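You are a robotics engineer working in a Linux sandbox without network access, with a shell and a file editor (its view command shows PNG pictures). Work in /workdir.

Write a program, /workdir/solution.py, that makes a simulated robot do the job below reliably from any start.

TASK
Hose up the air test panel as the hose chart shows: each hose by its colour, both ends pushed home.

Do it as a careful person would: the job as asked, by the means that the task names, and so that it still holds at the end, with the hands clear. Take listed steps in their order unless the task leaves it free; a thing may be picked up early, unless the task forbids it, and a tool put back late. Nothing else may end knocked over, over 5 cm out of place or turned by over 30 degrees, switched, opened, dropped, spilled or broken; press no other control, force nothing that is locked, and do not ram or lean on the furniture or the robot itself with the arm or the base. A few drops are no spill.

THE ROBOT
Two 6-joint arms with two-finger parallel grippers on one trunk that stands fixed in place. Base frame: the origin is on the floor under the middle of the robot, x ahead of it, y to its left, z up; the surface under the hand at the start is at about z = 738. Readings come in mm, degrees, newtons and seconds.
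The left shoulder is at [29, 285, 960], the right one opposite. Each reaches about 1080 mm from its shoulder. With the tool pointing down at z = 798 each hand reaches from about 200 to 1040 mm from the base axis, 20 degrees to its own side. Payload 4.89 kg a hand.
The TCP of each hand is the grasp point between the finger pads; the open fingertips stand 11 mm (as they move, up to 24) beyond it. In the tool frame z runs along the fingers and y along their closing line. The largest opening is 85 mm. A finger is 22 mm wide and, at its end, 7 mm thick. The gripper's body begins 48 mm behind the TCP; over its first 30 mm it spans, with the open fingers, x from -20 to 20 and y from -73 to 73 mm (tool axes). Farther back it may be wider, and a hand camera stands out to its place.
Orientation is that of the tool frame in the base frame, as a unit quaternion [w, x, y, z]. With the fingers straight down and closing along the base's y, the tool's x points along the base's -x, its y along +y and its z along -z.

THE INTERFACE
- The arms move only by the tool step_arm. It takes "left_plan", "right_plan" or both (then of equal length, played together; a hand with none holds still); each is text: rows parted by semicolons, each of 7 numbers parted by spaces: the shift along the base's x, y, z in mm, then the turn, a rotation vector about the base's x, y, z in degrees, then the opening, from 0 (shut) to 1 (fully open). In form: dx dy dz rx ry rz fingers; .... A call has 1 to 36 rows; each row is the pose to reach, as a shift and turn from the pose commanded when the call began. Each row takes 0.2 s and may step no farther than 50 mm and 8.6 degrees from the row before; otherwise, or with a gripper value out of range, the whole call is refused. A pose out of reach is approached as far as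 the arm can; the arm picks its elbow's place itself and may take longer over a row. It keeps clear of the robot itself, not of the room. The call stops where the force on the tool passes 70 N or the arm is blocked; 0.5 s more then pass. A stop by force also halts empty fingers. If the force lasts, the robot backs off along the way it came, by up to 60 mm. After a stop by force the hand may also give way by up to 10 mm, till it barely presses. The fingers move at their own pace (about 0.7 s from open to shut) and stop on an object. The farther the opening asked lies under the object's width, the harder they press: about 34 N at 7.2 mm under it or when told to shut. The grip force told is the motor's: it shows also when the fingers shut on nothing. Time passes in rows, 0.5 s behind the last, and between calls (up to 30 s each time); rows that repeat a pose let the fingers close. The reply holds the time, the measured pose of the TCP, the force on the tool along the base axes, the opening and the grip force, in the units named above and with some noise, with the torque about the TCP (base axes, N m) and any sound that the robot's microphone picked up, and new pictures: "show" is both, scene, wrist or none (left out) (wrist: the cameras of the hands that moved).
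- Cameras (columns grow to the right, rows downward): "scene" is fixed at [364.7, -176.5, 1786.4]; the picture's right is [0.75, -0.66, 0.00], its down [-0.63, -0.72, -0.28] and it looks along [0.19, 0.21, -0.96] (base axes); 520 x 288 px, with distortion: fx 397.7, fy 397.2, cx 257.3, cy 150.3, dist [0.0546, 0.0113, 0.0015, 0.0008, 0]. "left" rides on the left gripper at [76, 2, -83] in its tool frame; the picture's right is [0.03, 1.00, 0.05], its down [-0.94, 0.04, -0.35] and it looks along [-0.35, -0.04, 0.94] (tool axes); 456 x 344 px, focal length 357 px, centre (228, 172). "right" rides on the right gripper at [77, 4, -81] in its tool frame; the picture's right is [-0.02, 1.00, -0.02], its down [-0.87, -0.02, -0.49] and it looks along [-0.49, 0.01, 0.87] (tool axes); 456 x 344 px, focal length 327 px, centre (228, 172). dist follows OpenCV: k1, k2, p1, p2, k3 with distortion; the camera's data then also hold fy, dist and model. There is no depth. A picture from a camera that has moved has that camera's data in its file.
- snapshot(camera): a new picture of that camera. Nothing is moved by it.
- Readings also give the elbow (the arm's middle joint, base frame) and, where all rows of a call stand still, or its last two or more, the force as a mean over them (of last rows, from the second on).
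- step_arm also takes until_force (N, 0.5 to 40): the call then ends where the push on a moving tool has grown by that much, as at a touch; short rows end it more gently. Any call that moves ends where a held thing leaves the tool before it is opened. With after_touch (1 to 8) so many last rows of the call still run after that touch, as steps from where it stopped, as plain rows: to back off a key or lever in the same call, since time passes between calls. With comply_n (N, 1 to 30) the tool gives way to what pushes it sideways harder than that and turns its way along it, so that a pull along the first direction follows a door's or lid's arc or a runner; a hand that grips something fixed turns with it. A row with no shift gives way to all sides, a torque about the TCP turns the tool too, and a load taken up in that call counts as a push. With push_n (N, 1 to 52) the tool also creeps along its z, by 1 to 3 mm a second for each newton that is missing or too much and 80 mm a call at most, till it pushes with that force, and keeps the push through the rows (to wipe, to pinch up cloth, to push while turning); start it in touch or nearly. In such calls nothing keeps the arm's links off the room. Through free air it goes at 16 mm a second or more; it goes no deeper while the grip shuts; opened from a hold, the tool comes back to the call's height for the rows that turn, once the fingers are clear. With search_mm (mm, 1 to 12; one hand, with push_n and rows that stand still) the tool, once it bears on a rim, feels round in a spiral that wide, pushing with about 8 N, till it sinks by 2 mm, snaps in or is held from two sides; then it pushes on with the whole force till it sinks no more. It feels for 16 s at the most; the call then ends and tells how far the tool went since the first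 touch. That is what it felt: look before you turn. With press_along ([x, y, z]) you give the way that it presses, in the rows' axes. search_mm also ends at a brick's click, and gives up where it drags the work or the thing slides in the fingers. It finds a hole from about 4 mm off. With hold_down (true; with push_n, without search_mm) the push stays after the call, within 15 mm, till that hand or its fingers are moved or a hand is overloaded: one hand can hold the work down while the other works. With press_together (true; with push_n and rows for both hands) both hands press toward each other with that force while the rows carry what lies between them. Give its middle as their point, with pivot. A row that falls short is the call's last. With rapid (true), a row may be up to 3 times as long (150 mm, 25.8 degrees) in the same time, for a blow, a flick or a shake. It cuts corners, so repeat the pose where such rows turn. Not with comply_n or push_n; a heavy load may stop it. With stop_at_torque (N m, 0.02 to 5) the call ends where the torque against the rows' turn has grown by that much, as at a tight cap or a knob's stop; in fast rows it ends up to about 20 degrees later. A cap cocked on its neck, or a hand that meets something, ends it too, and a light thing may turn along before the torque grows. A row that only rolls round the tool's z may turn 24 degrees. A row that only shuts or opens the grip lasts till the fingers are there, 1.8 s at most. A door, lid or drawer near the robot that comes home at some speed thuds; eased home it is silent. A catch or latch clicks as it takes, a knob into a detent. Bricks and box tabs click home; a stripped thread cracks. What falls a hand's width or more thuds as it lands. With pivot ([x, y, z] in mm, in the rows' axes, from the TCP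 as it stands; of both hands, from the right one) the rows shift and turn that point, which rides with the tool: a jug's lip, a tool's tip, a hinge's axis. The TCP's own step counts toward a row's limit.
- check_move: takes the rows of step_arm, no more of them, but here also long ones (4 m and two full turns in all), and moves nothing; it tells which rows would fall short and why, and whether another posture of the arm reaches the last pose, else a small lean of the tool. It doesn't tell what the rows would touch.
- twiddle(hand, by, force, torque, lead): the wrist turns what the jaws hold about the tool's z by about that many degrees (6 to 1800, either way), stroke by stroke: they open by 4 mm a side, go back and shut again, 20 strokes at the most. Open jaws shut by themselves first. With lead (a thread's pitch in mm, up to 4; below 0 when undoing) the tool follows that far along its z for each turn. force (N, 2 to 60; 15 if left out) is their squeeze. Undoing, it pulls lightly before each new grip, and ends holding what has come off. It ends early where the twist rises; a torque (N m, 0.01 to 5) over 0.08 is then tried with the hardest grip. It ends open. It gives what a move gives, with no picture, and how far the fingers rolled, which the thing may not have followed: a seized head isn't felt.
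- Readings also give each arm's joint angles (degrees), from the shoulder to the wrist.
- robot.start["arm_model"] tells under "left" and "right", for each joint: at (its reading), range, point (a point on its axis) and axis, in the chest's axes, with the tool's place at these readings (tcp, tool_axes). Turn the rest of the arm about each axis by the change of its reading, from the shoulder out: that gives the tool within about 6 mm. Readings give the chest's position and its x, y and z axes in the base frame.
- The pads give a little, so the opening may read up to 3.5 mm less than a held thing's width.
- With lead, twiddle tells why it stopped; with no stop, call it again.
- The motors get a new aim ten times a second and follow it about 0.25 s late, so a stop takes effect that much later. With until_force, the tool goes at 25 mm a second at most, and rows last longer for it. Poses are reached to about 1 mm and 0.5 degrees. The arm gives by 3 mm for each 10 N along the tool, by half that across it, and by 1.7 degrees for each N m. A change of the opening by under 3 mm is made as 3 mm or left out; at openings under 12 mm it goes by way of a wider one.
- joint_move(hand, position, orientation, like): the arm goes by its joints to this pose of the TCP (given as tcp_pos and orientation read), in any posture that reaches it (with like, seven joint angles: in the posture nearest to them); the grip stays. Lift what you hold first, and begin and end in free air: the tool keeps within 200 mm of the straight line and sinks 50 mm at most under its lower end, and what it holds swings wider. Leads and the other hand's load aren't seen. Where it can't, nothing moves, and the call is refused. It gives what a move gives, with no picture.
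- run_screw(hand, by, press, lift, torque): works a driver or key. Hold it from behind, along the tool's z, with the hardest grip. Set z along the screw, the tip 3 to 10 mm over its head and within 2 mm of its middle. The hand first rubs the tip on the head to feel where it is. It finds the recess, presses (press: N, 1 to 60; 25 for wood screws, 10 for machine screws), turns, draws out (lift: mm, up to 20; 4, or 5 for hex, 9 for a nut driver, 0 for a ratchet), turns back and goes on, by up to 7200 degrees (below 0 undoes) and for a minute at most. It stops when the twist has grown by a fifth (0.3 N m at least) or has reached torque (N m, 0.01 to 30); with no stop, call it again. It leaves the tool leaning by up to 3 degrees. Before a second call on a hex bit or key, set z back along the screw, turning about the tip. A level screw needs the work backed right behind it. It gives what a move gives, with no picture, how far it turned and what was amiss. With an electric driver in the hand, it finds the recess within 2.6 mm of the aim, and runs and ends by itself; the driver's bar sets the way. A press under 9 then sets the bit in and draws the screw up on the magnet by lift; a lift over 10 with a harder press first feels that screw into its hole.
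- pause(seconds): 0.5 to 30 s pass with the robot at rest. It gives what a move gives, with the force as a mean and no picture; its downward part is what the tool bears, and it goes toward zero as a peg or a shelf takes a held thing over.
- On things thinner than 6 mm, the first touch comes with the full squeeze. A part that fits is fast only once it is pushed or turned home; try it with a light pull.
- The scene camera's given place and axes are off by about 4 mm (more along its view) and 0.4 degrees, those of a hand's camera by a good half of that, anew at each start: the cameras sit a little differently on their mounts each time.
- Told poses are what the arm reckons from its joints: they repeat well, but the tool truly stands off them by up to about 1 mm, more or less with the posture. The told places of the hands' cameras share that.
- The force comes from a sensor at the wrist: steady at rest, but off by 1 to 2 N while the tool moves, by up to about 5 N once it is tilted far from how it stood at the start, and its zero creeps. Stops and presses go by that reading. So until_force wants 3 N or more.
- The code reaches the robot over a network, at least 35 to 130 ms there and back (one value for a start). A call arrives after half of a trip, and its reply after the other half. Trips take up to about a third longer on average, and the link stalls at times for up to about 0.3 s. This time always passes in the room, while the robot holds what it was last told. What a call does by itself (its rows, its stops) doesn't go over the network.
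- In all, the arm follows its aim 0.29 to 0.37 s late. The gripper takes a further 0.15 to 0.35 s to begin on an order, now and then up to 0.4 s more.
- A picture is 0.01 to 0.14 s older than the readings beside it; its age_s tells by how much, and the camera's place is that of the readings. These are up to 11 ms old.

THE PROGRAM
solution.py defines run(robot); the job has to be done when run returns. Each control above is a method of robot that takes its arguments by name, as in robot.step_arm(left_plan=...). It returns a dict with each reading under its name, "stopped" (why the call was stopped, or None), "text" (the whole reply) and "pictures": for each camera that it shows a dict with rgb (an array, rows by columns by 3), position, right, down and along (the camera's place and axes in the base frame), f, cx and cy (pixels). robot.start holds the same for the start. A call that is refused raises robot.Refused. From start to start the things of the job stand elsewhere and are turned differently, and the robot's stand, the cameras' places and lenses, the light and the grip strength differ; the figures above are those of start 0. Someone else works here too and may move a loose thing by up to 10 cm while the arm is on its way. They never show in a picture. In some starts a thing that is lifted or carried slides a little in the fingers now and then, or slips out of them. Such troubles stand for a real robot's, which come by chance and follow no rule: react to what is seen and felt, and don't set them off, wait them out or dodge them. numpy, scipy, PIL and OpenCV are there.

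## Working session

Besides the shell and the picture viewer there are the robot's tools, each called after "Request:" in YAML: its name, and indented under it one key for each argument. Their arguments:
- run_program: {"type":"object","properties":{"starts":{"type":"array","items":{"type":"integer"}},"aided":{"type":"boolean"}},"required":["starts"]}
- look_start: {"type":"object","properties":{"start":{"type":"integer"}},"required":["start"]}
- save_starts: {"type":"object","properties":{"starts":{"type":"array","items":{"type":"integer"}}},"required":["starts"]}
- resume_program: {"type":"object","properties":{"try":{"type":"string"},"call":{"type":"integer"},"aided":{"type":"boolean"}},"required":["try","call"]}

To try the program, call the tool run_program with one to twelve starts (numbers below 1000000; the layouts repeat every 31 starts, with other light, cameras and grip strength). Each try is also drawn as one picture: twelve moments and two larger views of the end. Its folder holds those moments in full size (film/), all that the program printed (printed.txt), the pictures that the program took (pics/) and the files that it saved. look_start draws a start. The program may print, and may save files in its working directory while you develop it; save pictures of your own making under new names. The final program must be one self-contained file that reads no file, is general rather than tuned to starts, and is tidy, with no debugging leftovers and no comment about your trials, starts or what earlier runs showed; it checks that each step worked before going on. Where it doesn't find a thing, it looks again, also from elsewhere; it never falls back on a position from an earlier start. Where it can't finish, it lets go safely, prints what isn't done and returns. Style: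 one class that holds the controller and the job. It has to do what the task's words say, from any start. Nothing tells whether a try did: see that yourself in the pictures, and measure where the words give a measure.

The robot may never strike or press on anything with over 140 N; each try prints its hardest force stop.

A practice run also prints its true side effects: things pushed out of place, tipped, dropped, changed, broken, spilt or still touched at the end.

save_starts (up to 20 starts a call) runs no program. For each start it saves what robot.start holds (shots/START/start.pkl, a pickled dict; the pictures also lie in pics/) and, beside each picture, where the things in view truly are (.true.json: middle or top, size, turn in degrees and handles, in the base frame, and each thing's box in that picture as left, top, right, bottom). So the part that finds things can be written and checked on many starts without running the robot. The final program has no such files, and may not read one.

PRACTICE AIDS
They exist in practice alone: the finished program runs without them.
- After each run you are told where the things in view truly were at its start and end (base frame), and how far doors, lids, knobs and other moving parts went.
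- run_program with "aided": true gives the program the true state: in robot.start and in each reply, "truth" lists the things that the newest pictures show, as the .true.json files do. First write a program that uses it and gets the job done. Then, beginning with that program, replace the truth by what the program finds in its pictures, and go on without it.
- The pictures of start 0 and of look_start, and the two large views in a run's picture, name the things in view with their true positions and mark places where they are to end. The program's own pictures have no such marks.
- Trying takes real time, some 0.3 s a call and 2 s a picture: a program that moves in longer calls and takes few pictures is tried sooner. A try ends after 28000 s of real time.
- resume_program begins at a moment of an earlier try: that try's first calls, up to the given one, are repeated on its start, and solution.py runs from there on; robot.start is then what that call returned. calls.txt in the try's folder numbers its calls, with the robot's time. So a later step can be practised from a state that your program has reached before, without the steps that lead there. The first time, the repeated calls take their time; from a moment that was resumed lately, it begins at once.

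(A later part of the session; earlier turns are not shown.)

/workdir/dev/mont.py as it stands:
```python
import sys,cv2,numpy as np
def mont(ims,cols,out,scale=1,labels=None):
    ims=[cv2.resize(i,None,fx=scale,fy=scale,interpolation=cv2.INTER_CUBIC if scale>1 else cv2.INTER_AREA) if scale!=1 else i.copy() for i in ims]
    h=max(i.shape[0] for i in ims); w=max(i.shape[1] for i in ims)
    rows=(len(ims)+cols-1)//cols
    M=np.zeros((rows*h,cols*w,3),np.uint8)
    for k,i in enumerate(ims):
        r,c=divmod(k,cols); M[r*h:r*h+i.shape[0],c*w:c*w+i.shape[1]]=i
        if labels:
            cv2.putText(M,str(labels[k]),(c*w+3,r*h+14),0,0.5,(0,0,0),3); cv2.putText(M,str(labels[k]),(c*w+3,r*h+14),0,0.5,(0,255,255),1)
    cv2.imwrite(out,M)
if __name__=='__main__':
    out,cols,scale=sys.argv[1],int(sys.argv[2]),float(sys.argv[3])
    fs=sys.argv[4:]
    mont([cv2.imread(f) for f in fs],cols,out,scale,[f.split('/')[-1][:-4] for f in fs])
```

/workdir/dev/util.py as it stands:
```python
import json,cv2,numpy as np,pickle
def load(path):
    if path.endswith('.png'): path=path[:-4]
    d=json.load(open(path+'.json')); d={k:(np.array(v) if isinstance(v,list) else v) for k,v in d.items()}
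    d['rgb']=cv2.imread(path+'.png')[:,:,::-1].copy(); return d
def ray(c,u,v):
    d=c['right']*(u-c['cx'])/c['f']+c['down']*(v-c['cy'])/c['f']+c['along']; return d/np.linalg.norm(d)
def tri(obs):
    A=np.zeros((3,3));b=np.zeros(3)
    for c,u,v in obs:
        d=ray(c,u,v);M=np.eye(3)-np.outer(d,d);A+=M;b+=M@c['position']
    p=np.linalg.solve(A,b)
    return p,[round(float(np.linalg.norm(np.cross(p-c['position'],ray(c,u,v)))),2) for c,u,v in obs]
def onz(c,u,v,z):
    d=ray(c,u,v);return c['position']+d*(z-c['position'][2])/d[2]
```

```bash
cd /workdir && mkdir -p src
cd dev; cat > t2.py << 'EOF'
from util import *
from mont import mont
ims=[]
for i in [1,2,4,6,8,11]:
  for n in ('001_left','005_right'):
    ims.append(cv2.imread(f'../runs/006_start{i}/pics/{n}.png'))
mont(ims,4,'a.png',1)
EOF
python3 t2.py
```

```text
(no output)
```

View /workdir/dev/a.png

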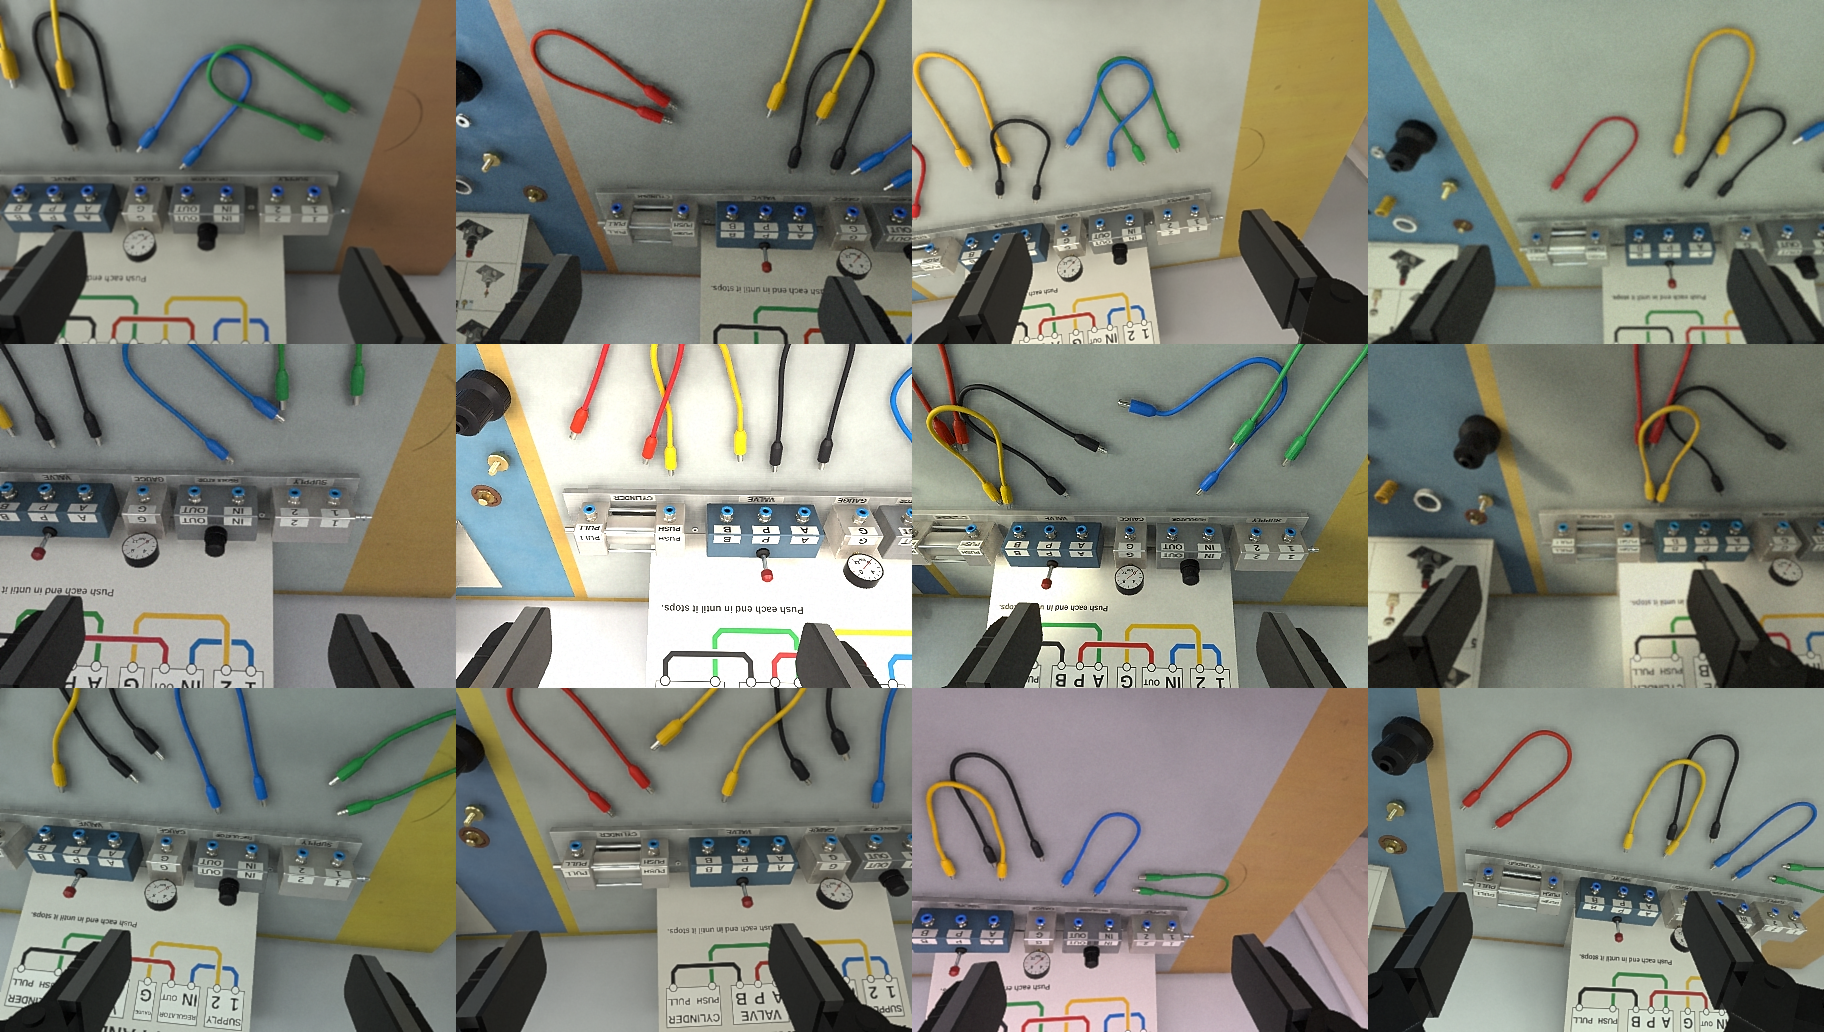

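```bash
cd /workdir && cat > src/a_head.py << 'EOF'
"""Hose up the air test panel as its chart shows.

Lengths are in mm, angles in degrees, forces in N. Places on the bench are given in the panel's
frame: s runs along the row of ports from the left one, d from the ports toward the robot, and
h up from the bench.
"""
from types import SimpleNamespace

import cv2
import numpy as np
from scipy import ndimage
from scipy.optimize import least_squares
from scipy.spatial import cKDTree
from scipy.spatial.transform import Rotation

HANDS = ("left", "right")
SIDE = {"left": 1, "right": -1}
OTHER = {"left": "right", "right": "left"}
UP = np.array([0.0, 0.0, 1.0])
FULL_OPENING = 85.0
FINGERTIP = 24.3            # beyond the TCP, with the jaws nearly shut

# The panel's design; its place and its exact measures are taken from the pictures.
PORT_PATTERN = np.array([0, 50, 120, 175, 240, 315, 365, 415, 490, 590], float)
PORT_HEIGHT = 45.0
COLLAR_DEPTH = 1.2          # from a collar's face to its middle
NOMINAL_BENCH = 738.0

EOF
cat > src/b_geom.py << 'EOF'

# ---------------------------------------------------------------------------- geometry

def unit(vector):
    return vector / np.linalg.norm(vector, axis=-1, keepdims=True)


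def direction(yaw, rise=0.0):
    yaw, rise = np.radians([yaw, rise])
    return np.array([np.cos(yaw) * np.cos(rise), np.sin(yaw) * np.cos(rise), np.sin(rise)])


def attitude(yaw, pitch, roll=0.0):
    """Tool axes with the fingers down, leaning ahead by pitch and sideways by roll."""
    return Rotation.from_euler("ZXY", [yaw, roll, 180 - pitch], degrees=True)


def project(view, points):
    local = (np.asarray(points) - view.origin) @ view.axes
    return view.f * local[..., :2] / np.maximum(local[..., 2:], 1.0) + view.centre


def cast(view, pixels, z):
    """Where the rays through these pixels meet the level plane at height z."""
    flat = (np.asarray(pixels, float) - view.centre) / view.f
    rays = np.concatenate([flat, np.ones_like(flat[..., :1])], -1) @ view.axes.T
    return view.origin + rays * (z - view.origin[2]) / np.minimum(rays[..., 2:], -1e-3)


def sample(image, pixels):
    """Bilinear values of an image at a two-dimensional array of pixels; zero outside it."""
    return cv2.remap(image.astype(np.float32), pixels.astype(np.float32), None, cv2.INTER_LINEAR)


def box_corners(xs, ys, zs):
    return np.array(np.meshgrid(xs, ys, zs), float).reshape(3, -1).T


def make_view(reply, hand):
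    """A hand camera's picture as a pinhole view, with a mask of what the fingers leave free."""
    picture = reply["pictures"][hand]
    rgb, f = np.asarray(picture["rgb"]), picture["f"]
    cx, cy = picture["cx"], picture["cy"]
    if picture.get("dist") is not None:
        lens = np.array([[f, 0, cx], [0, picture.get("fy", f), cy], [0, 0, 1]])
        pinhole = np.array([[f, 0, cx], [0, f, cy], [0, 0, 1]])
        rgb = cv2.undistort(rgb, lens, np.asarray(picture["dist"], float), None, pinhole)
    view = SimpleNamespace(
        hand=hand, rgb=rgb.astype(np.float32), f=f, centre=np.array([cx, cy]) - 0.5,
        origin=np.array(picture["position"], float),
        axes=np.array([picture["right"], picture["down"], picture["along"]], float).T)
    tcp, turn = pose_of(reply, hand)
    half = reply[hand + "_gripper_width"] / 2
    tip = FINGERTIP + 4 - 11 * (2 * half / FULL_OPENING) ** 2
    finger = np.vstack([box_corners([-14, 14], [half - 4, half + 12], [-15, tip]),
                        box_corners([-22, 22], [half - 10, half + 42], [-60, tip - 42])])
    view.free = np.ones(rgb.shape[:2], np.uint8)
    for side in (1, -1):
        outline = project(view, tcp + turn.apply(finger * [1, side, 1]))
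        cv2.fillConvexPoly(view.free, cv2.convexHull(outline.astype(np.int32)), 0)
    return view


def remounted(view, correction):
    """The view with its camera shifted and turned in its own axes."""
    turn = Rotation.from_rotvec(correction[3:], degrees=True).as_matrix()
    return SimpleNamespace(**{**vars(view), "origin": view.origin + view.axes @ correction[:3],
                              "axes": view.axes @ turn})


def pose_of(reply, hand):
    return (np.array(reply[hand + "_tcp_pos"], float),
            Rotation.from_quat(np.roll(reply[hand + "_orientation"], -1)))

EOF
cat > src/c_panel.py << 'EOF'

# ---------------------------------------------------------------------------- seeing the panel

def blueness(rgb):
    return rgb[..., 2] - 0.7 * rgb[..., 0] - 0.3 * rgb[..., 1]


def blue_dots(view, z):
    """Small round blue spots, cast on the plane at height z."""
    blue = blueness(view.rgb)
    core = cv2.GaussianBlur(blue, (0, 0), 2.0)
    radius = np.hypot(*np.mgrid[-11:12, -11:12])
    around = ndimage.maximum_filter(cv2.GaussianBlur(blue, (0, 0), 1.5), footprint=abs(radius - 10) < 0.7)
    peaks = (core == ndimage.maximum_filter(core, 13)) & (core - around > 5) & (view.free > 0)
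    return cast(view, np.argwhere(peaks)[:, ::-1], z)


def match_port_row(dots):
    """The first port's place and the step per mm along the row that fit most dots, or None."""
    if len(dots) < 2:
        return None
    dots = dots[:, :2]
    tree = cKDTree(dots)
    first, second = np.triu_indices(len(PORT_PATTERN), 3)
    spans = PORT_PATTERN[second] - PORT_PATTERN[first]
    best, best_score = None, 6.0
    for a in dots:
        for b in dots[(a[1] - dots[:, 1]) > 1.5 * abs(a[0] - dots[:, 0]) + 100]:
            for k in np.flatnonzero(abs(np.linalg.norm(b - a) / spans - 1) < 0.1):
                row = a + np.outer(PORT_PATTERN - PORT_PATTERN[first[k]], (b - a) / spans[k])
                gaps, nearest = tree.query(row)
                score = np.exp(-(gaps / 10) ** 2).sum()
                if score > best_score:
                    best, best_score = (gaps < 12, nearest), score
    if best is None:
        return None
    step, origin = np.polyfit(PORT_PATTERN[best[0]], dots[best[1][best[0]]], 1)
    return origin, step


def find_collar(view, guess, across, reach):
    """The pixel of the blue collar within reach of guess, or None; across lies along the row."""
    cell = 0.25
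    ticks = np.arange(-10 - reach, 10 + reach + cell / 2, cell)
    pixels = project(view, guess + ticks[None, :, None] * across + ticks[:, None, None] * UP)
    radius = np.hypot(*np.mgrid[-40:41, -40:41]) * cell
    ring = cv2.GaussianBlur(((radius > 3.9) & (radius < 7.4)).astype(np.float32), (0, 0), 2.5)
    match = cv2.matchTemplate(sample(blueness(view.rgb), pixels), ring, cv2.TM_CCOEFF_NORMED)
    row, col = np.unravel_index(match.argmax(), match.shape)
    inside = 0 < min(row, col) and max(row, col) < len(match) - 1
    if not inside or match[row, col] < 0.6 or sample(view.free, pixels)[row:row + 81, col:col + 81].min() < 1:
        return None
    shift = [(line[0] - line[2]) / (2 * (line[0] - 2 * line[1] + line[2]) - 1e-9)
             for line in (match[row, col - 1:col + 2], match[row - 1:row + 2, col])]
    offset = (np.array([col, row]) + shift) * cell - reach
    return project(view, guess + offset[0] * across + offset[1] * UP)


def adjust_panel(sightings, origin, yaw, spacing):
    """Fit the row of ports, each camera's mount and each arm's small offset to the sightings."""
    def unpack(x):
        along = np.r_[0, spacing[1:] + x[4:13]]
        ports = origin + x[:3] + np.outer(along, direction(yaw + x[3] - 90))
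        return SimpleNamespace(ports=ports, yaw=yaw + x[3], spacing=along,
                               mount={"left": x[13:19], "right": x[19:25]},
                               offset={"left": x[25:28], "right": -x[25:28]})

    def residuals(x):
        fit = unpack(x)
        errors = [(project(remounted(view, fit.mount[view.hand]), fit.ports[ports] + fit.offset[view.hand])
                   - pixels).ravel() / 0.4 for view, ports, pixels in sightings]
        doubt = np.r_[[30] * 9, [2.0] * 3, [0.3] * 3, [2.0] * 3, [0.3] * 3, [0.7] * 3]
        return np.concatenate(errors + [x[4:] / doubt])

    solution = least_squares(residuals, np.zeros(28), loss="soft_l1", f_scale=2.0)
    fit = unpack(solution.x)
    fit.error = 0.4 * np.percentile(abs(solution.fun[:-24]), 80)
    return fit

EOF
cat > src/m_motion.py << 'EOF'

# ---------------------------------------------------------------------------- the job

class HoseFitter:
    """Moves the two arms, and with them hoses up the panel."""

    def __init__(self, robot):
        self.robot = robot
        self.reply = robot.start
        self.aim = {hand: pose_of(robot.start, hand) for hand in HANDS}
        self.opening = dict.fromkeys(HANDS, FULL_OPENING)
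        self.mount = {hand: np.zeros(6) for hand in HANDS}
        self.eye = {}
        for hand in HANDS:
            view, (tcp, turn) = make_view(robot.start, hand), self.aim[hand]
            ahead = turn.inv().apply(view.axes[:, 2])
            self.eye[hand] = (turn.inv().apply(view.origin - tcp), np.degrees(np.arctan2(-ahead[0], ahead[2])))
        self.panel = None

    # ------------------------------------------------------------------------ moving

    def play(self, targets, step=40.0, settle=1, show="none", **options):
        """Move each hand of targets in a straight line to its (place, turn)."""
        ways = {hand: np.r_[place - self.aim[hand][0], (turn * self.aim[hand][1].inv()).as_rotvec(degrees=True)]
                for hand, (place, turn) in targets.items()}
        count = max(int(max(np.linalg.norm(way[:3]) / step, np.linalg.norm(way[3:]) / 8.0)) + 1
                    for way in ways.values())
        count = min(count, 36 - settle)
        shares = np.minimum(np.arange(1, count + settle + 1) / count, 1)
        plans = {hand + "_plan": ";".join(
            " ".join(f"{value:.3f}" for value in (*share * way, self.opening[hand] / FULL_OPENING))
            for share in shares) for hand, way in ways.items()}
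        self.reply = self.robot.step_arm(show=show, **plans, **options)
        reached = not self.reply["stopped"]
        for hand, target in targets.items():
            place, turn = pose_of(self.reply, hand)
            slack = 2.5 + 0.5 * np.linalg.norm(self.reply[hand + "_force"])
            if np.linalg.norm(place - target[0]) > slack or (turn * target[1].inv()).magnitude() > 0.1:
                reached = False
        for hand, target in targets.items():
            self.aim[hand] = target if reached else pose_of(self.reply, hand)
        return reached

    def move(self, hand, place=None, turn=None, **options):
        place = self.aim[hand][0] if place is None else np.asarray(place, float)
        return self.play({hand: (place, self.aim[hand][1] if turn is None else turn)}, **options)

    def spare_reach(self, hand, place, turn):
        """How much farther the arm could stretch with its tool at this pose."""
        model = self.robot.start["arm_model"][hand]
        base, shoulder, _, elbow, wrist, knuckle, flange = np.array(model["point"])
        hinge = np.array(model["axis"][1])
        links = [np.linalg.norm(np.cross(b - a, hinge)) for a, b in ((shoulder, elbow), (elbow, wrist))]
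        fingers = turn.apply(UP)
        point = (place - np.array(self.robot.start["chest position"]) - base
                 - np.linalg.norm(model["tcp"] - flange) * fingers)
        sideways = np.clip((flange - base) @ hinge / np.hypot(*point[:2]), -1, 1)
        hinge = direction(np.degrees(np.arctan2(point[1], point[0]) - np.arcsin(sideways)) + 90)
        point = point - np.linalg.norm(flange - knuckle) * unit(np.cross(fingers, hinge))
        return sum(links) - np.linalg.norm(np.cross(point, hinge))

    def rest_pose(self, hand):
        return np.array([430.0, SIDE[hand] * 520.0, 1080.0]), attitude(0, 0)

    def at(self, s, d, h):
        """The place in the base frame of a place in the panel's frame."""
        s, d, h = (np.asarray(value, float)[..., None] for value in (s, d, h))
        return (self.panel.ports[0] + s * direction(self.panel.yaw - 90) - d * direction(self.panel.yaw)
                + (h - PORT_HEIGHT) * UP)

    # ------------------------------------------------------------------------ looking

    def viewpoint(self, hand, target, distance, slant, yaw):
        """The pose whose camera looks at target from that distance, slanted from straight down."""
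        offset, lean = self.eye[hand]
        turn = attitude(yaw, slant - lean)
        return target - distance * direction(yaw, slant - 90) - turn.apply(offset), turn

    def look(self, targets):
        self.play(targets, settle=2, show="wrist")
        views = []
        for hand in targets:
            reply = self.reply
            if hand not in reply["pictures"]:
                reply = {**reply, "pictures": self.robot.snapshot(camera=hand)["pictures"]}
            views.append(remounted(make_view(reply, hand), self.mount[hand]))
        return views

    def find_panel(self):
        """Find the row of blue collars roughly, from high up."""
        z = NOMINAL_BENCH + PORT_HEIGHT
        for x, y, slant in ((850, 170, 47), (930, 210, 52), (760, 200, 42), (900, 150, 45)):
            views = self.look({hand: self.viewpoint(hand, np.array([x, SIDE[hand] * y, z]), 500, slant, 0)
                               for hand in HANDS})
            row = match_port_row(np.vstack([blue_dots(view, z) for view in views]))
            if row is not None:
                origin, step = row
                self.panel = SimpleNamespace(
                    ports=np.r_[origin, z] + np.outer(PORT_PATTERN, np.r_[step, 0]),
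                    yaw=np.degrees(np.arctan2(step[1], step[0])) + 90, spacing=PORT_PATTERN * np.linalg.norm(step))
                if self.measure_panel():
                    return True
        return False

    def measure_panel(self):
        """Look at the collars closely from many sides; fix the ports and the cameras' mounts by them."""
        views = []
        middle = self.panel.spacing[-1] / 2
        for hand in HANDS:
            self.play({OTHER[hand]: self.rest_pose(OTHER[hand])})
            for out, distance, slant, swing in ((230, 210, 42, 25), (230, 210, 66, -25), (130, 200, 50, -40),
                                                (90, 210, 66, 25), (30, 220, 42, 0), (-50, 230, 66, -20),
                                                (-150, 240, 58, -25)):
                target = self.at(middle - SIDE[hand] * out, 0, PORT_HEIGHT + 20)
                pose = self.viewpoint(hand, target, distance, slant, self.panel.yaw + SIDE[hand] * swing)
                if self.spare_reach(hand, *pose) > 15:
                    views += self.look({hand: pose})
        fit = self.panel
        for reach in (20, 8):
            sightings = []
            for view in views:
                found = {k: find_collar(view, port, direction(fit.yaw - 90), reach) for k, port in enumerate(fit.ports)}
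                ports = [k for k in found if found[k] is not None]
                if ports:
                    sightings.append((view, ports, np.array([found[k] for k in ports])))
            if len({k for _, ports, _ in sightings for k in ports}) < (len(PORT_PATTERN) if reach < 10 else 5):
                return False
            fit = adjust_panel(sightings, fit.ports[0], fit.yaw, fit.spacing)
        if fit.error > 1.5:
            return False
        self.panel, self.mount = fit, fit.mount
        return True
EOF
cat > dev/hooks.py << 'EOF'


# ------------------------------------------------------------------ DEV HOOKS
import pickle, time as _time, traceback
np.set_printoptions(precision=2, suppress=True, linewidth=200)
_LOGF = []
def dbg(*a):
    if not _LOGF: _LOGF.append(open('dbg.txt', 'w'))
    print(*a, file=_LOGF[0], flush=True)
class Rec:
    def __init__(s, r): s.r = r; s.start = r.start; s.Refused = r.Refused; s.log = [r.start]
    def __getattr__(s, n):
        def f(**k):
            o = getattr(s.r, n)(**k); o = dict(o); o['call'] = (n, k); s.log.append(o); return o
        return f
    def save(s):
        out = []
        for o in s.log:
            o = dict(o); o['pictures'] = {c: {**p, 'rgb': cv2.imencode('.png', p['rgb'])[1]} for c, p in o.get('pictures', {}).items()}; out.append(o)
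        pickle.dump(out, open('log.pkl', 'wb'))
EOF
cat >> dev/util.py << 'EOF'
def loadlog(run):
    L=pickle.load(open(f'/workdir/runs/{run}/log.pkl','rb'))
    for o in L:
        for p in o['pictures'].values():
            if p['rgb'].ndim<3: p['rgb']=cv2.imdecode(p['rgb'],1)
    return L
def src():
    import glob,types
    m=types.ModuleType('S'); code=''.join(open(f).read() for f in sorted(glob.glob('/workdir/src/*.py')))
    open('/tmp/_src.py','w').write(code); exec(compile(code,'/tmp/_src.py','exec'),m.__dict__); return m
np.set_printoptions(precision=2,suppress=True,linewidth=200)
EOF
cd dev; cat > t3.py << 'EOF'
from util import *
import time
S=src()
for i in range(12):
    L=loadlog(f'006_start{i}')
    t=time.time()
    dots=np.vstack([S.blue_dots(S.make_view(L[k],h),783) for k,h in((0,'left'),(3,'right'))])
    r=S.match_port_row(dots)
    if r is None: print(i,len(dots),None);continue
    row=r[0]+np.outer(S.PORT_PATTERN,r[1])
    print(i,len(dots),r[0],np.linalg.norm(r[1]).round(3),S.cKDTree(dots[:,:2]).query(row)[0].round(1),round(time.time()-t,2))
    for o in L[:2]:
        J=S.HoseFitter.__new__(S.HoseFitter); J.robot=S.SimpleNamespace(start=pickle.load(open(f'../shots/{i}/start.pkl','rb')))
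        if i<2:
          for h in S.HANDS:
            e=np.radians(o[h+'_joint angles'][3]); print('   ',J.spare_reach(h,*S.pose_of(o,h)),817-np.sqrt(425**2+392**2+2*425*392*np.cos(e)))
EOF
python3 t3.py
```

```text
0 16 [742.92 272.65] 0.994 [1.  5.1 2.2 2.7 0.6 2.8 2.8 4.2 2.6 1.5] 0.03
    434.46941937318184 373.55597423974393
    321.2804255116077 231.8249819409034
    370.8036415994381 277.2090152472384
    321.1594689933039 231.8249819409034
1 15 [796.82 295.87] 0.986 [2.5 1.2 0.2 1.  1.  2.  1.7 3.5 0.3 3.9] 0.03
    423.9715698042238 356.96750218548107
    372.918422509431 271.88757876117677
    355.0955574206863 258.76500902367354
    372.7793136630549 271.88757876117677
2 15 [882.16 288.92] 1.014 [0.8 1.3 1.1 0.5 3.6 4.4 3.2 2.4 2.4 5.1] 0.03
3 15 [797.14 316.  ] 1.019 [0.4 1.1 0.6 1.  2.5 0.5 1.8 2.7 1.3 2.6] 0.03
4 15 [700.52 310.22] 0.995 [4.1 3.  3.2 2.  2.3 2.9 4.1 4.4 1.4 5.8] 0.03
5 17 [761.99 379.27] 1.004 [ 2.6  1.8  2.1 10.   4.3  7.2  5.5  4.7  0.8  6.7] 0.03
6 17 [778.2  392.33] 1.025 [2.4 4.6 2.1 0.8 0.8 0.1 4.3 4.5 2.5 3. ] 0.03
7 19 [725.26 324.48] 1.024 [2.5 2.3 5.9 1.4 0.7 0.6 1.9 1.  1.  1.9] 0.03
8 18 [728.7  305.28] 1.005 [3.8 3.  1.3 1.  1.4 2.9 1.2 2.9 5.3 2.3] 0.03
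9 17 [819.   295.08] 1.004 [2.4 2.3 1.1 1.4 3.6 1.7 0.8 1.2 2.4 3.7] 0.03
10 16 [730.05 282.8 ] 0.991 [0.1 1.4 1.2 2.1 4.  2.5 3.2 4.7 1.  2.7] 0.03
11 18 [935.11 265.41] 1.008 [1.7 1.6 1.4 0.3 3.4 1.6 1.7 1.7 2.  2.5] 0.03
```

```bash
cd /workdir && python3 - << 'EOF'
s=open('src/m_motion.py').read()
s=s.replace('''        hinge = np.array(model["axis"][1])
''','''        hinge, spindle = np.array(model["axis"])[[1, 5]]
        flange = knuckle + spindle * ((flange - knuckle) @ spindle)
''')
open('src/m_motion.py','w').write(s)
EOF
cd dev; python3 t3.py | head -5; cd ..
cat > dev/build.sh << 'EOF'
#!/bin/bash
cd /workdir; cat src/*.py dev/hooks.py $1 > solution.py; python3 -c "import ast;ast.parse(open('/workdir/solution.py').read())"
EOF
cat > dev/run_collect.py << 'EOF'
def run(robot):
    r=Rec(robot); J=HoseFitter(r)
    try:
        ok=J.find_panel(); P=J.panel
        dbg(ok,P.ports[0],P.yaw,P.spacing,P.mount,P.offset,P.error); pickle.dump(vars(P),open('panel.pkl','wb'))
        J.play({'right':J.rest_pose('right')})
        J.look({'left':J.viewpoint('left',J.at(295,-220,210),400,68,P.yaw)})
        J.play({'left':J.rest_pose('left')})
        J.look({'right':J.viewpoint('right',J.at(295,-220,210),400,68,P.yaw)})
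        J.play({'right':J.rest_pose('right')})
        for d,sl in ((50,30),(280,10)):
            T={h:J.viewpoint(h,J.at(275-SIDE[h]*210,d,0),430,sl,P.yaw) for h in HANDS}
            dbg('reach',[J.spare_reach(h,*T[h]) for h in HANDS]); J.look(T)
        plugs={tuple(t['centre']):t for o in r.log for t in o.get('truth',[]) if 'plug' in t['name']}
        J.play({h:J.rest_pose(h) for h in HANDS})
        for h in HANDS:
            for t in plugs.values():
                c=np.array(t['centre'])
                if (c[1]>0)!=(h=='left'): continue
                yaw=(t['yaw']+90+180)%360-180
                if abs(yaw)>130: yaw=yaw-180*np.sign(yaw)
                R=attitude(yaw,15); J.opening[h]=24
                for side in (-35,35):
                    p=c+R.apply([0,side,-20])+75*UP+12*direction(yaw)
                    if J.spare_reach(h,p,R)<10 or abs(yaw-P.yaw)>60: continue
                    if side<0: J.move(h,p+80*UP,R)
                    J.look({h:(p,R)})
                    if side>0: J.move(h,p+80*UP,R)
            J.play({h:J.rest_pose(h)})
    except Exception: dbg(traceback.format_exc())
    r.save()
EOF
chmod +x dev/build.sh; dev/build.sh dev/run_collect.py
```

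```text
0 16 [742.92 272.65] 0.994 [1.  5.1 2.2 2.7 0.6 2.8 2.8 4.2 2.6 1.5] 0.03
    373.8840880658904 373.55597423974393
    231.98679708486497 231.8249819409034
    277.63165029687036 277.2090152472384
    231.8874979511761 231.8249819409034
```

Request:
run_program:
  starts: [1,2,4,6,9,11]
  aided: true

```text
start 1: the program ran to its end; ended at 134 s after 59 calls; force stops 0; side effects: none; picture: runs/009_start1/film.png
truly, at the start (base frame, mm): green air hose middle [664.0, 209.0, 740.0]; green hose plug middle [682.0, 308.0, 740.0], turned -27.0 degrees; green hose plug middle [729.0, 287.0, 740.0], turned -23.0 degrees; blue air hose middle [689.0, 147.0, 736.0]; blue hose plug middle [786.0, 124.0, 740.0], turned -123.0 degrees; blue hose plug middle [759.0, 66.0, 740.0], turned -124.0 degrees; black air hose middle [661.0, -11.0, 736.0]; black hose plug middle [757.0, 24.0, 740.0], turned -87.0 degrees; black hose plug middle [760.0, -36.0, 740.0], turned -87.0 degrees; yellow air hose middle [569.0, -40.0, 739.0]; yellow hose plug middle [670.0, -20.0, 741.0], turned -95.0 degrees; yellow hose plug middle [663.0, -83.0, 740.0], turned -98.0 degrees; red air hose middle [639.0, -316.0, 736.0]; red hose plug middle [670.0, -225.0, 740.0], turned -36.0 degrees; red hose plug middle [698.0, -234.0, 740.0], turned -21.0 degrees
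truly, at the end (base frame, mm): blue air hose middle [689.0, 147.0, 736.0]; blue hose plug middle [786.0, 124.0, 740.0], turned -123.0 degrees; blue hose plug middle [759.0, 66.0, 740.0], turned -124.0 degrees; black air hose middle [661.0, -11.0, 736.0]; black hose plug middle [757.0, 24.0, 740.0], turned -87.0 degrees; black hose plug middle [760.0, -36.0, 740.0], turned -87.0 degrees; red air hose middle [639.0, -316.0, 736.0]; red hose plug middle [670.0, -225.0, 740.0], turned -36.0 degrees; red hose plug middle [698.0, -234.0, 740.0], turned -21.0 degrees; red adjusting cap middle [626.0, -538.0, 742.0], turned -85.0 degrees; black regulator bonnet middle [661.0, -483.0, 769.0], turned -117.0 degrees

start 2: the program ran to its end; ended at 149 s after 67 calls; force stops 0; side effects: none; picture: runs/009_start2/film.png
truly, at the start (base frame, mm): green air hose middle [664.0, 187.0, 749.0]; green hose plug middle [743.0, 249.0, 752.0], turned -69.0 degrees; green hose plug middle [764.0, 193.0, 752.0], turned -69.0 degrees; blue air hose middle [662.0, 165.0, 755.0]; blue hose plug middle [770.0, 146.0, 752.0], turned -94.0 degrees; blue hose plug middle [718.0, 93.0, 752.0], turned -127.0 degrees; black air hose middle [734.0, 10.0, 752.0]; black hose plug middle [834.0, 7.0, 753.0], turned -110.0 degrees; black hose plug middle [813.0, -50.0, 752.0], turned -109.0 degrees; yellow air hose middle [645.0, -45.0, 749.0]; yellow hose plug middle [741.0, -16.0, 752.0], turned -91.0 degrees; yellow hose plug middle [740.0, -76.0, 752.0], turned -91.0 degrees; red air hose middle [753.0, -186.0, 749.0]; red hose plug middle [851.0, -211.0, 752.0], turned -122.0 degrees; red hose plug middle [819.0, -262.0, 752.0], turned -122.0 degrees
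truly, at the end (base frame, mm): green air hose middle [664.0, 187.0, 749.0]; green hose plug middle [743.0, 249.0, 752.0], turned -69.0 degrees; green hose plug middle [764.0, 193.0, 752.0], turned -69.0 degrees; blue air hose middle [662.0, 165.0, 755.0]; blue hose plug middle [770.0, 146.0, 752.0], turned -94.0 degrees; blue hose plug middle [718.0, 93.0, 752.0], turned -127.0 degrees; black air hose middle [734.0, 10.0, 752.0]; black hose plug middle [834.0, 7.0, 753.0], turned -110.0 degrees; black hose plug middle [813.0, -50.0, 752.0], turned -109.0 degrees; yellow air hose middle [645.0, -45.0, 749.0]; yellow hose plug middle [741.0, -16.0, 752.0], turned -91.0 degrees; yellow hose plug middle [740.0, -76.0, 752.0], turned -91.0 degrees; red air hose middle [753.0, -186.0, 749.0]; red hose plug middle [851.0, -211.0, 752.0], turned -122.0 degrees; red hose plug middle [819.0, -262.0, 752.0], turned -122.0 degrees; black regulator bonnet middle [720.0, -453.0, 783.0], turned -44.0 degrees

start 4: the program ran to its end; ended at 145 s after 67 calls; force stops 0; side effects: none; picture: runs/009_start4/film.png
truly, at the start (base frame, mm): green air hose middle [502.0, 250.0, 734.0]; green hose plug middle [589.0, 309.0, 737.0], turned -74.0 degrees; green hose plug middle [602.0, 230.0, 737.0], turned -78.0 degrees; blue air hose middle [599.0, 118.0, 734.0]; blue hose plug middle [627.0, 219.0, 737.0], turned -32.0 degrees; blue hose plug middle [689.0, 168.0, 737.0], turned -41.0 degrees; black air hose middle [581.0, -32.0, 734.0]; black hose plug middle [671.0, 13.0, 737.0], turned -81.0 degrees; black hose plug middle [680.0, -46.0, 737.0], turned -81.0 degrees; yellow air hose middle [592.0, -159.0, 738.0]; yellow hose plug middle [668.0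, -94.0, 737.0], turned -79.0 degrees; yellow hose plug middle [699.0, -178.0, 737.0], turned -85.0 degrees; red air hose middle [579.0, -216.0, 737.0]; red hose plug middle [684.0, -206.0, 738.0], turned -103.0 degrees; red hose plug middle [656.0, -289.0, 737.0], turned -115.0 degrees; hose chart middle [925.0, 35.0, 874.0], turned -85.0 degrees
truly, at the end (base frame, mm): green air hose middle [502.0, 250.0, 734.0]; green hose plug middle [589.0, 309.0, 737.0], turned -74.0 degrees; green hose plug middle [602.0, 230.0, 737.0], turned -78.0 degrees; blue air hose middle [599.0, 118.0, 734.0]; blue hose plug middle [627.0, 219.0, 737.0], turned -32.0 degrees; blue hose plug middle [689.0, 168.0, 737.0], turned -41.0 degrees; black air hose middle [581.0, -32.0, 734.0]; black hose plug middle [671.0, 13.0, 737.0], turned -81.0 degrees; black hose plug middle [680.0, -46.0, 737.0], turned -81.0 degrees; yellow air hose middle [592.0, -159.0, 738.0]; yellow hose plug middle [668.0, -94.0, 737.0], turned -79.0 degrees; yellow hose plug middle [699.0, -178.0, 737.0], turned -85.0 degrees; red air hose middle [579.0, -216.0, 737.0]; red hose plug middle [684.0, -206.0, 738.0], turned -103.0 degrees; red hose plug middle [656.0, -289.0, 737.0], turned -115.0 degrees; red adjusting cap middle [590.0, -574.0, 740.0], turned -88.0 degrees

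start 6: the program ran to its end; ended at 143 s after 63 calls; force stops 0; side effects: none; picture: runs/009_start6/film.png
truly, at the start (base frame, mm): green air hose middle [547.0, 347.0, 755.0]; green hose plug middle [650.0, 357.0, 756.0], turned -103.0 degrees; green hose plug middle [629.0, 283.0, 756.0], turned -110.0 degrees; blue air hose middle [595.0, 267.0, 753.0]; blue hose plug middle [708.0, 254.0, 756.0], turned -117.0 degrees; blue hose plug middle [596.0, 152.0, 756.0], turned 165.0 degrees; black air hose middle [628.0, -12.0, 752.0]; black hose plug middle [649.0, 90.0, 755.0], turned -30.0 degrees; black hose plug middle [727.0, 33.0, 755.0], turned -56.0 degrees; yellow air hose middle [653.0, -66.0, 763.0]; yellow hose plug middle [747.0, -52.0, 756.0], turned -96.0 degrees; yellow hose plug middle [743.0, -73.0, 755.0], turned -76.0 degrees; red air hose middle [547.0, -91.0, 752.0]; red hose plug middle [641.0, -81.0, 755.0], turned -100.0 degrees; red hose plug middle [644.0, -102.0, 755.0], turned -82.0 degrees; black regulator bonnet middle [646.0, -319.0, 786.0], turned -62.0 degrees
truly, at the end (base frame, mm): green air hose middle [547.0, 347.0, 755.0]; green hose plug middle [650.0, 357.0, 756.0], turned -103.0 degrees; green hose plug middle [629.0, 283.0, 756.0], turned -110.0 degrees; blue air hose middle [595.0, 267.0, 753.0]; blue hose plug middle [708.0, 254.0, 756.0], turned -117.0 degrees; blue hose plug middle [596.0, 152.0, 756.0], turned 165.0 degrees; black air hose middle [628.0, -12.0, 752.0]; black hose plug middle [649.0, 90.0, 755.0], turned -30.0 degrees; black hose plug middle [727.0, 33.0, 755.0], turned -56.0 degrees; yellow air hose middle [653.0, -66.0, 763.0]; yellow hose plug middle [747.0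, -52.0, 756.0], turned -96.0 degrees; yellow hose plug middle [743.0, -73.0, 755.0], turned -76.0 degrees; red air hose middle [547.0, -91.0, 752.0]; red hose plug middle [641.0, -81.0, 755.0], turned -100.0 degrees; red hose plug middle [644.0, -102.0, 755.0], turned -82.0 degrees; red adjusting cap middle [607.0, -486.0, 758.0], turned -118.0 degrees

start 9: the program ran to its end; ended at 135 s after 55 calls; force stops 0; side effects: none; picture: runs/009_start9/film.png
truly, at the start (base frame, mm): green air hose middle [626.0, 262.0, 738.0]; green hose plug middle [735.0, 242.0, 741.0], turned -91.0 degrees; green hose plug middle [649.0, 163.0, 741.0], turned -147.0 degrees; blue air hose middle [693.0, 50.0, 738.0]; blue hose plug middle [717.0, 146.0, 741.0], turned -31.0 degrees; blue hose plug middle [750.0, 128.0, 741.0], turned -14.0 degrees; black air hose middle [725.0, 30.0, 748.0]; black hose plug middle [800.0, 111.0, 742.0], turned -55.0 degrees; black hose plug middle [828.0, -5.0, 742.0], turned -91.0 degrees; yellow air hose middle [694.0, -210.0, 741.0]; yellow hose plug middle [718.0, -117.0, 741.0], turned -33.0 degrees; yellow hose plug middle [753.0, -130.0, 741.0], turned -21.0 degrees; red air hose middle [705.0, -234.0, 751.0]; red hose plug middle [788.0, -226.0, 742.0], turned 115.0 degrees; red hose plug middle [801.0, -249.0, 742.0], turned 66.0 degrees; black regulator bonnet middle [724.0, -429.0, 771.0], turned -50.0 degrees
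truly, at the end (base frame, mm): green air hose middle [626.0, 262.0, 738.0]; green hose plug middle [735.0, 242.0, 741.0], turned -91.0 degrees; green hose plug middle [649.0, 163.0, 741.0], turned -147.0 degrees; blue air hose middle [693.0, 50.0, 738.0]; blue hose plug middle [717.0, 146.0, 741.0], turned -31.0 degrees; blue hose plug middle [750.0, 128.0, 741.0], turned -14.0 degrees; black air hose middle [725.0, 30.0, 748.0]; black hose plug middle [800.0, 111.0, 742.0], turned -55.0 degrees; black hose plug middle [828.0, -5.0, 742.0], turned -91.0 degrees; yellow air hose middle [694.0, -210.0, 741.0]; yellow hose plug middle [718.0, -117.0, 741.0], turned -33.0 degrees; yellow hose plug middle [753.0, -130.0, 741.0], turned -21.0 degrees; red air hose middle [705.0, -234.0, 751.0]; red hose plug middle [788.0, -226.0, 742.0], turned 115.0 degrees; red hose plug middle [801.0, -249.0, 742.0], turned 66.0 degrees; thrust bearing middle [700.0, -515.0, 738.0], turned -95.0 degrees

start 11: the program ran to its end; ended at 139 s after 59 calls; force stops 0; side effects: none; picture: runs/009_start11/film.png
truly, at the start (base frame, mm): green air hose middle [882.0, 313.0, 739.0]; green hose plug middle [878.0, 215.0, 741.0], turned 162.0 degrees; green hose plug middle [842.0, 227.0, 741.0], turned 173.0 degrees; blue air hose middle [762.0, 159.0, 739.0]; blue hose plug middle [859.0, 135.0, 741.0], turned -122.0 degrees; blue hose plug middle [828.0, 84.0, 741.0], turned -121.0 degrees; black air hose middle [666.0, 12.0, 739.0]; black hose plug middle [760.0, 52.0, 741.0], turned -84.0 degrees; black hose plug middle [763.0, -20.0, 741.0], turned -91.0 degrees; yellow air hose middle [697.0, -33.0, 741.0]; yellow hose plug middle [797.0, -13.0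, 741.0], turned -110.0 degrees; yellow hose plug middle [782.0, -89.0, 741.0], turned -95.0 degrees; red air hose middle [656.0, -238.0, 739.0]; red hose plug middle [739.0, -289.0, 741.0], turned -140.0 degrees; red hose plug middle [701.0, -328.0, 741.0], turned -137.0 degrees; black regulator bonnet middle [613.0, -379.0, 773.0], turned -108.0 degrees
truly, at the end (base frame, mm): green air hose middle [882.0, 313.0, 739.0]; green hose plug middle [878.0, 215.0, 741.0], turned 162.0 degrees; green hose plug middle [842.0, 227.0, 741.0], turned 173.0 degrees; blue air hose middle [762.0, 159.0, 739.0]; blue hose plug middle [859.0, 135.0, 741.0], turned -122.0 degrees; blue hose plug middle [828.0, 84.0, 741.0], turned -121.0 degrees; black air hose middle [666.0, 12.0, 739.0]; black hose plug middle [760.0, 52.0, 741.0], turned -84.0 degrees; black hose plug middle [763.0, -20.0, 741.0], turned -91.0 degrees; yellow air hose middle [697.0, -33.0, 741.0]; yellow hose plug middle [797.0, -13.0, 741.0], turned -110.0 degrees; yellow hose plug middle [782.0, -89.0, 741.0], turned -95.0 degrees; red air hose middle [656.0, -238.0, 739.0]; red hose plug middle [739.0, -289.0, 741.0], turned -140.0 degrees; red hose plug middle [701.0, -328.0, 741.0], turned -137.0 degrees; red adjusting cap middle [550.0, -528.0, 745.0], turned -68.0 degrees
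```

```bash
cd /workdir; cat runs/009*/dbg.txt
```

```text
True [797.53 296.85 776.85] 5.0372687705238155 [  0.    49.98 119.99 174.93 239.92 314.88 364.86 414.81 489.66 594.56] {'left': array([ 0.95, -0.46, -4.47,  0.36,  0.29, -0.03]), 'right': array([-1.9 , -0.23,  2.04,  0.05, -0.05, -0.3 ])} {'left': array([ 0.16,  0.34, -0.39]), 'right': array([-0.16, -0.34,  0.39])} 0.2480536232969627
reach [np.float64(266.2556913195075), np.float64(229.8421808078524)]
reach [np.float64(258.92090557379106), np.float64(229.15759656701255)]
True [937.3  264.59 779.88] -12.293421501617916 [  0.    49.86 119.71 174.65 239.66 314.54 364.45 414.53 489.34 594.33] {'left': array([-0.27, -2.18, -1.92,  0.14,  0.02, -0.17]), 'right': array([-0.49,  0.7 ,  1.78,  0.04,  0.27,  0.07])} {'left': array([ 0.04,  0.48, -0.51]), 'right': array([-0.04, -0.48,  0.51])} 0.2018961375319009
reach [np.float64(179.1703850287056), np.float64(206.35949212164167)]
reach [np.float64(178.72383541243573), np.float64(206.18195669093927)]
True [871.77 286.53 790.34] 4.274070192826333 [  0.    49.93 119.89 174.87 239.91 314.77 364.85 414.97 490.08 595.13] {'left': array([ 0.48, -1.63,  2.05, -0.04, -0.04,  0.02]), 'right': array([ 0.76, -0.19,  1.44,  0.05,  0.16,  0.07])} {'left': array([-0.13, -0.18,  0.49]), 'right': array([ 0.13,  0.18, -0.49])} 0.22384907831162765
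reach [np.float64(192.00378728742453), np.float64(167.3157076103164)]
reach [np.float64(191.26444582326212), np.float64(167.50493404897782)]
True [709.22 314.08 775.56] 4.636834544480244 [  0.    49.78 119.6  174.52 239.56 314.67 364.63 414.69 489.78 594.78] {'left': array([ 2.31,  0.74,  1.42, -0.14,  0.1 , -0.13]), 'right': array([ 0.22,  0.22,  0.84,  0.07, -0.01,  0.29])} {'left': array([-0.39, -0.46,  0.26]), 'right': array([ 0.39,  0.46, -0.26])} 0.25325201512749806
reach [np.float64(341.42371177322417), np.float64(306.48012413757084)]
reach [np.float64(329.64958229400196), np.float64(298.2093509375262)]
True [763.44 383.37 792.36] 2.3269717898840248 [  0.    49.94 119.8  174.82 239.95 315.03 364.93 414.98 490.04 594.92] {'left': array([ 1.23, -1.24, -1.07,  0.11, -0.18, -0.17]), 'right': array([ 2.47,  0.37, -0.82, -0.06,  0.  , -0.14])} {'left': array([ 0.22, -0.11,  0.3 ]), 'right': array([-0.22,  0.11, -0.3 ])} 0.2609787125284299
reach [np.float64(316.28293746949805), np.float64(234.69240079123642)]
reach [np.float64(303.6039599666884), np.float64(228.00304551358897)]
True [828.45 294.97 777.74] 3.7004810545429834 [  0.    49.94 119.85 174.77 239.75 314.78 364.69 414.64 489.57 594.48] {'left': array([-0.12,  0.26,  2.64, -0.07,  0.28, -0.4 ]), 'right': array([ 1.13,  0.32,  5.94, -0.01,  0.01, -0.16])} {'left': array([-0.  , -0.07, -0.09]), 'right': array([0.  , 0.07, 0.09])} 0.23867533762895624
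reach [np.float64(242.513211419154), np.float64(218.51859610340466)]
reach [np.float64(238.57498602393844), np.float64(215.90051524720707)]
```

```bash
cd /workdir && sed -i 's/415, 490, 590\]/415, 490, 595]/' src/a_head.py && cd dev && cat > t4.py << 'EOF'
from util import *
from mont import mont
S=src()
ims=[];ch=[]
for i in [1,2,4,6,9,11]:
    L=loadlog(f'009_start{i}'); P=pickle.load(open(f'../runs/009_start{i}/panel.pkl','rb'))
    two=[k for k,o in enumerate(L) if len(o['pictures'])==2]
    k=two[1]
    ch+=[L[k-4]['pictures']['left']['rgb'][::-1,::-1,::-1],L[k-2]['pictures']['right']['rgb'][::-1,::-1,::-1]]
    for h in S.HANDS:
        o=[o for o in L[two[2]+1:] if h in o['pictures']][0]
        v=S.remounted(S.make_view(o,h),P['mount'][h]); tcp,R=S.pose_of(o,h); w=o[h+'_gripper_width']/2
        Y,Z=np.meshgrid(np.arange(-24,24,0.1),np.arange(32,8,-0.1))
        pts=np.stack([Y*0+11,Y,Z],-1)
        im=S.sample(v.rgb,S.project(v,tcp+R.apply(pts.reshape(-1,3)).reshape(pts.shape)))
        im=np.ascontiguousarray((255*(im/im.max())**0.7).astype('u1')[:,:,::-1])
        for y in(-w,w): cv2.line(im,(int((y+24)*10),0),(int((y+24)*10),140),(0,0,255),1)
        cv2.line(im,(0,80),(480,80),(0,0,255),1)
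        ims.append(im)
mont(ims,4,'a.png',0.9); mont(ch,4,'b.png',1)
EOF
python3 t4.py
```

```text
(no output)
```

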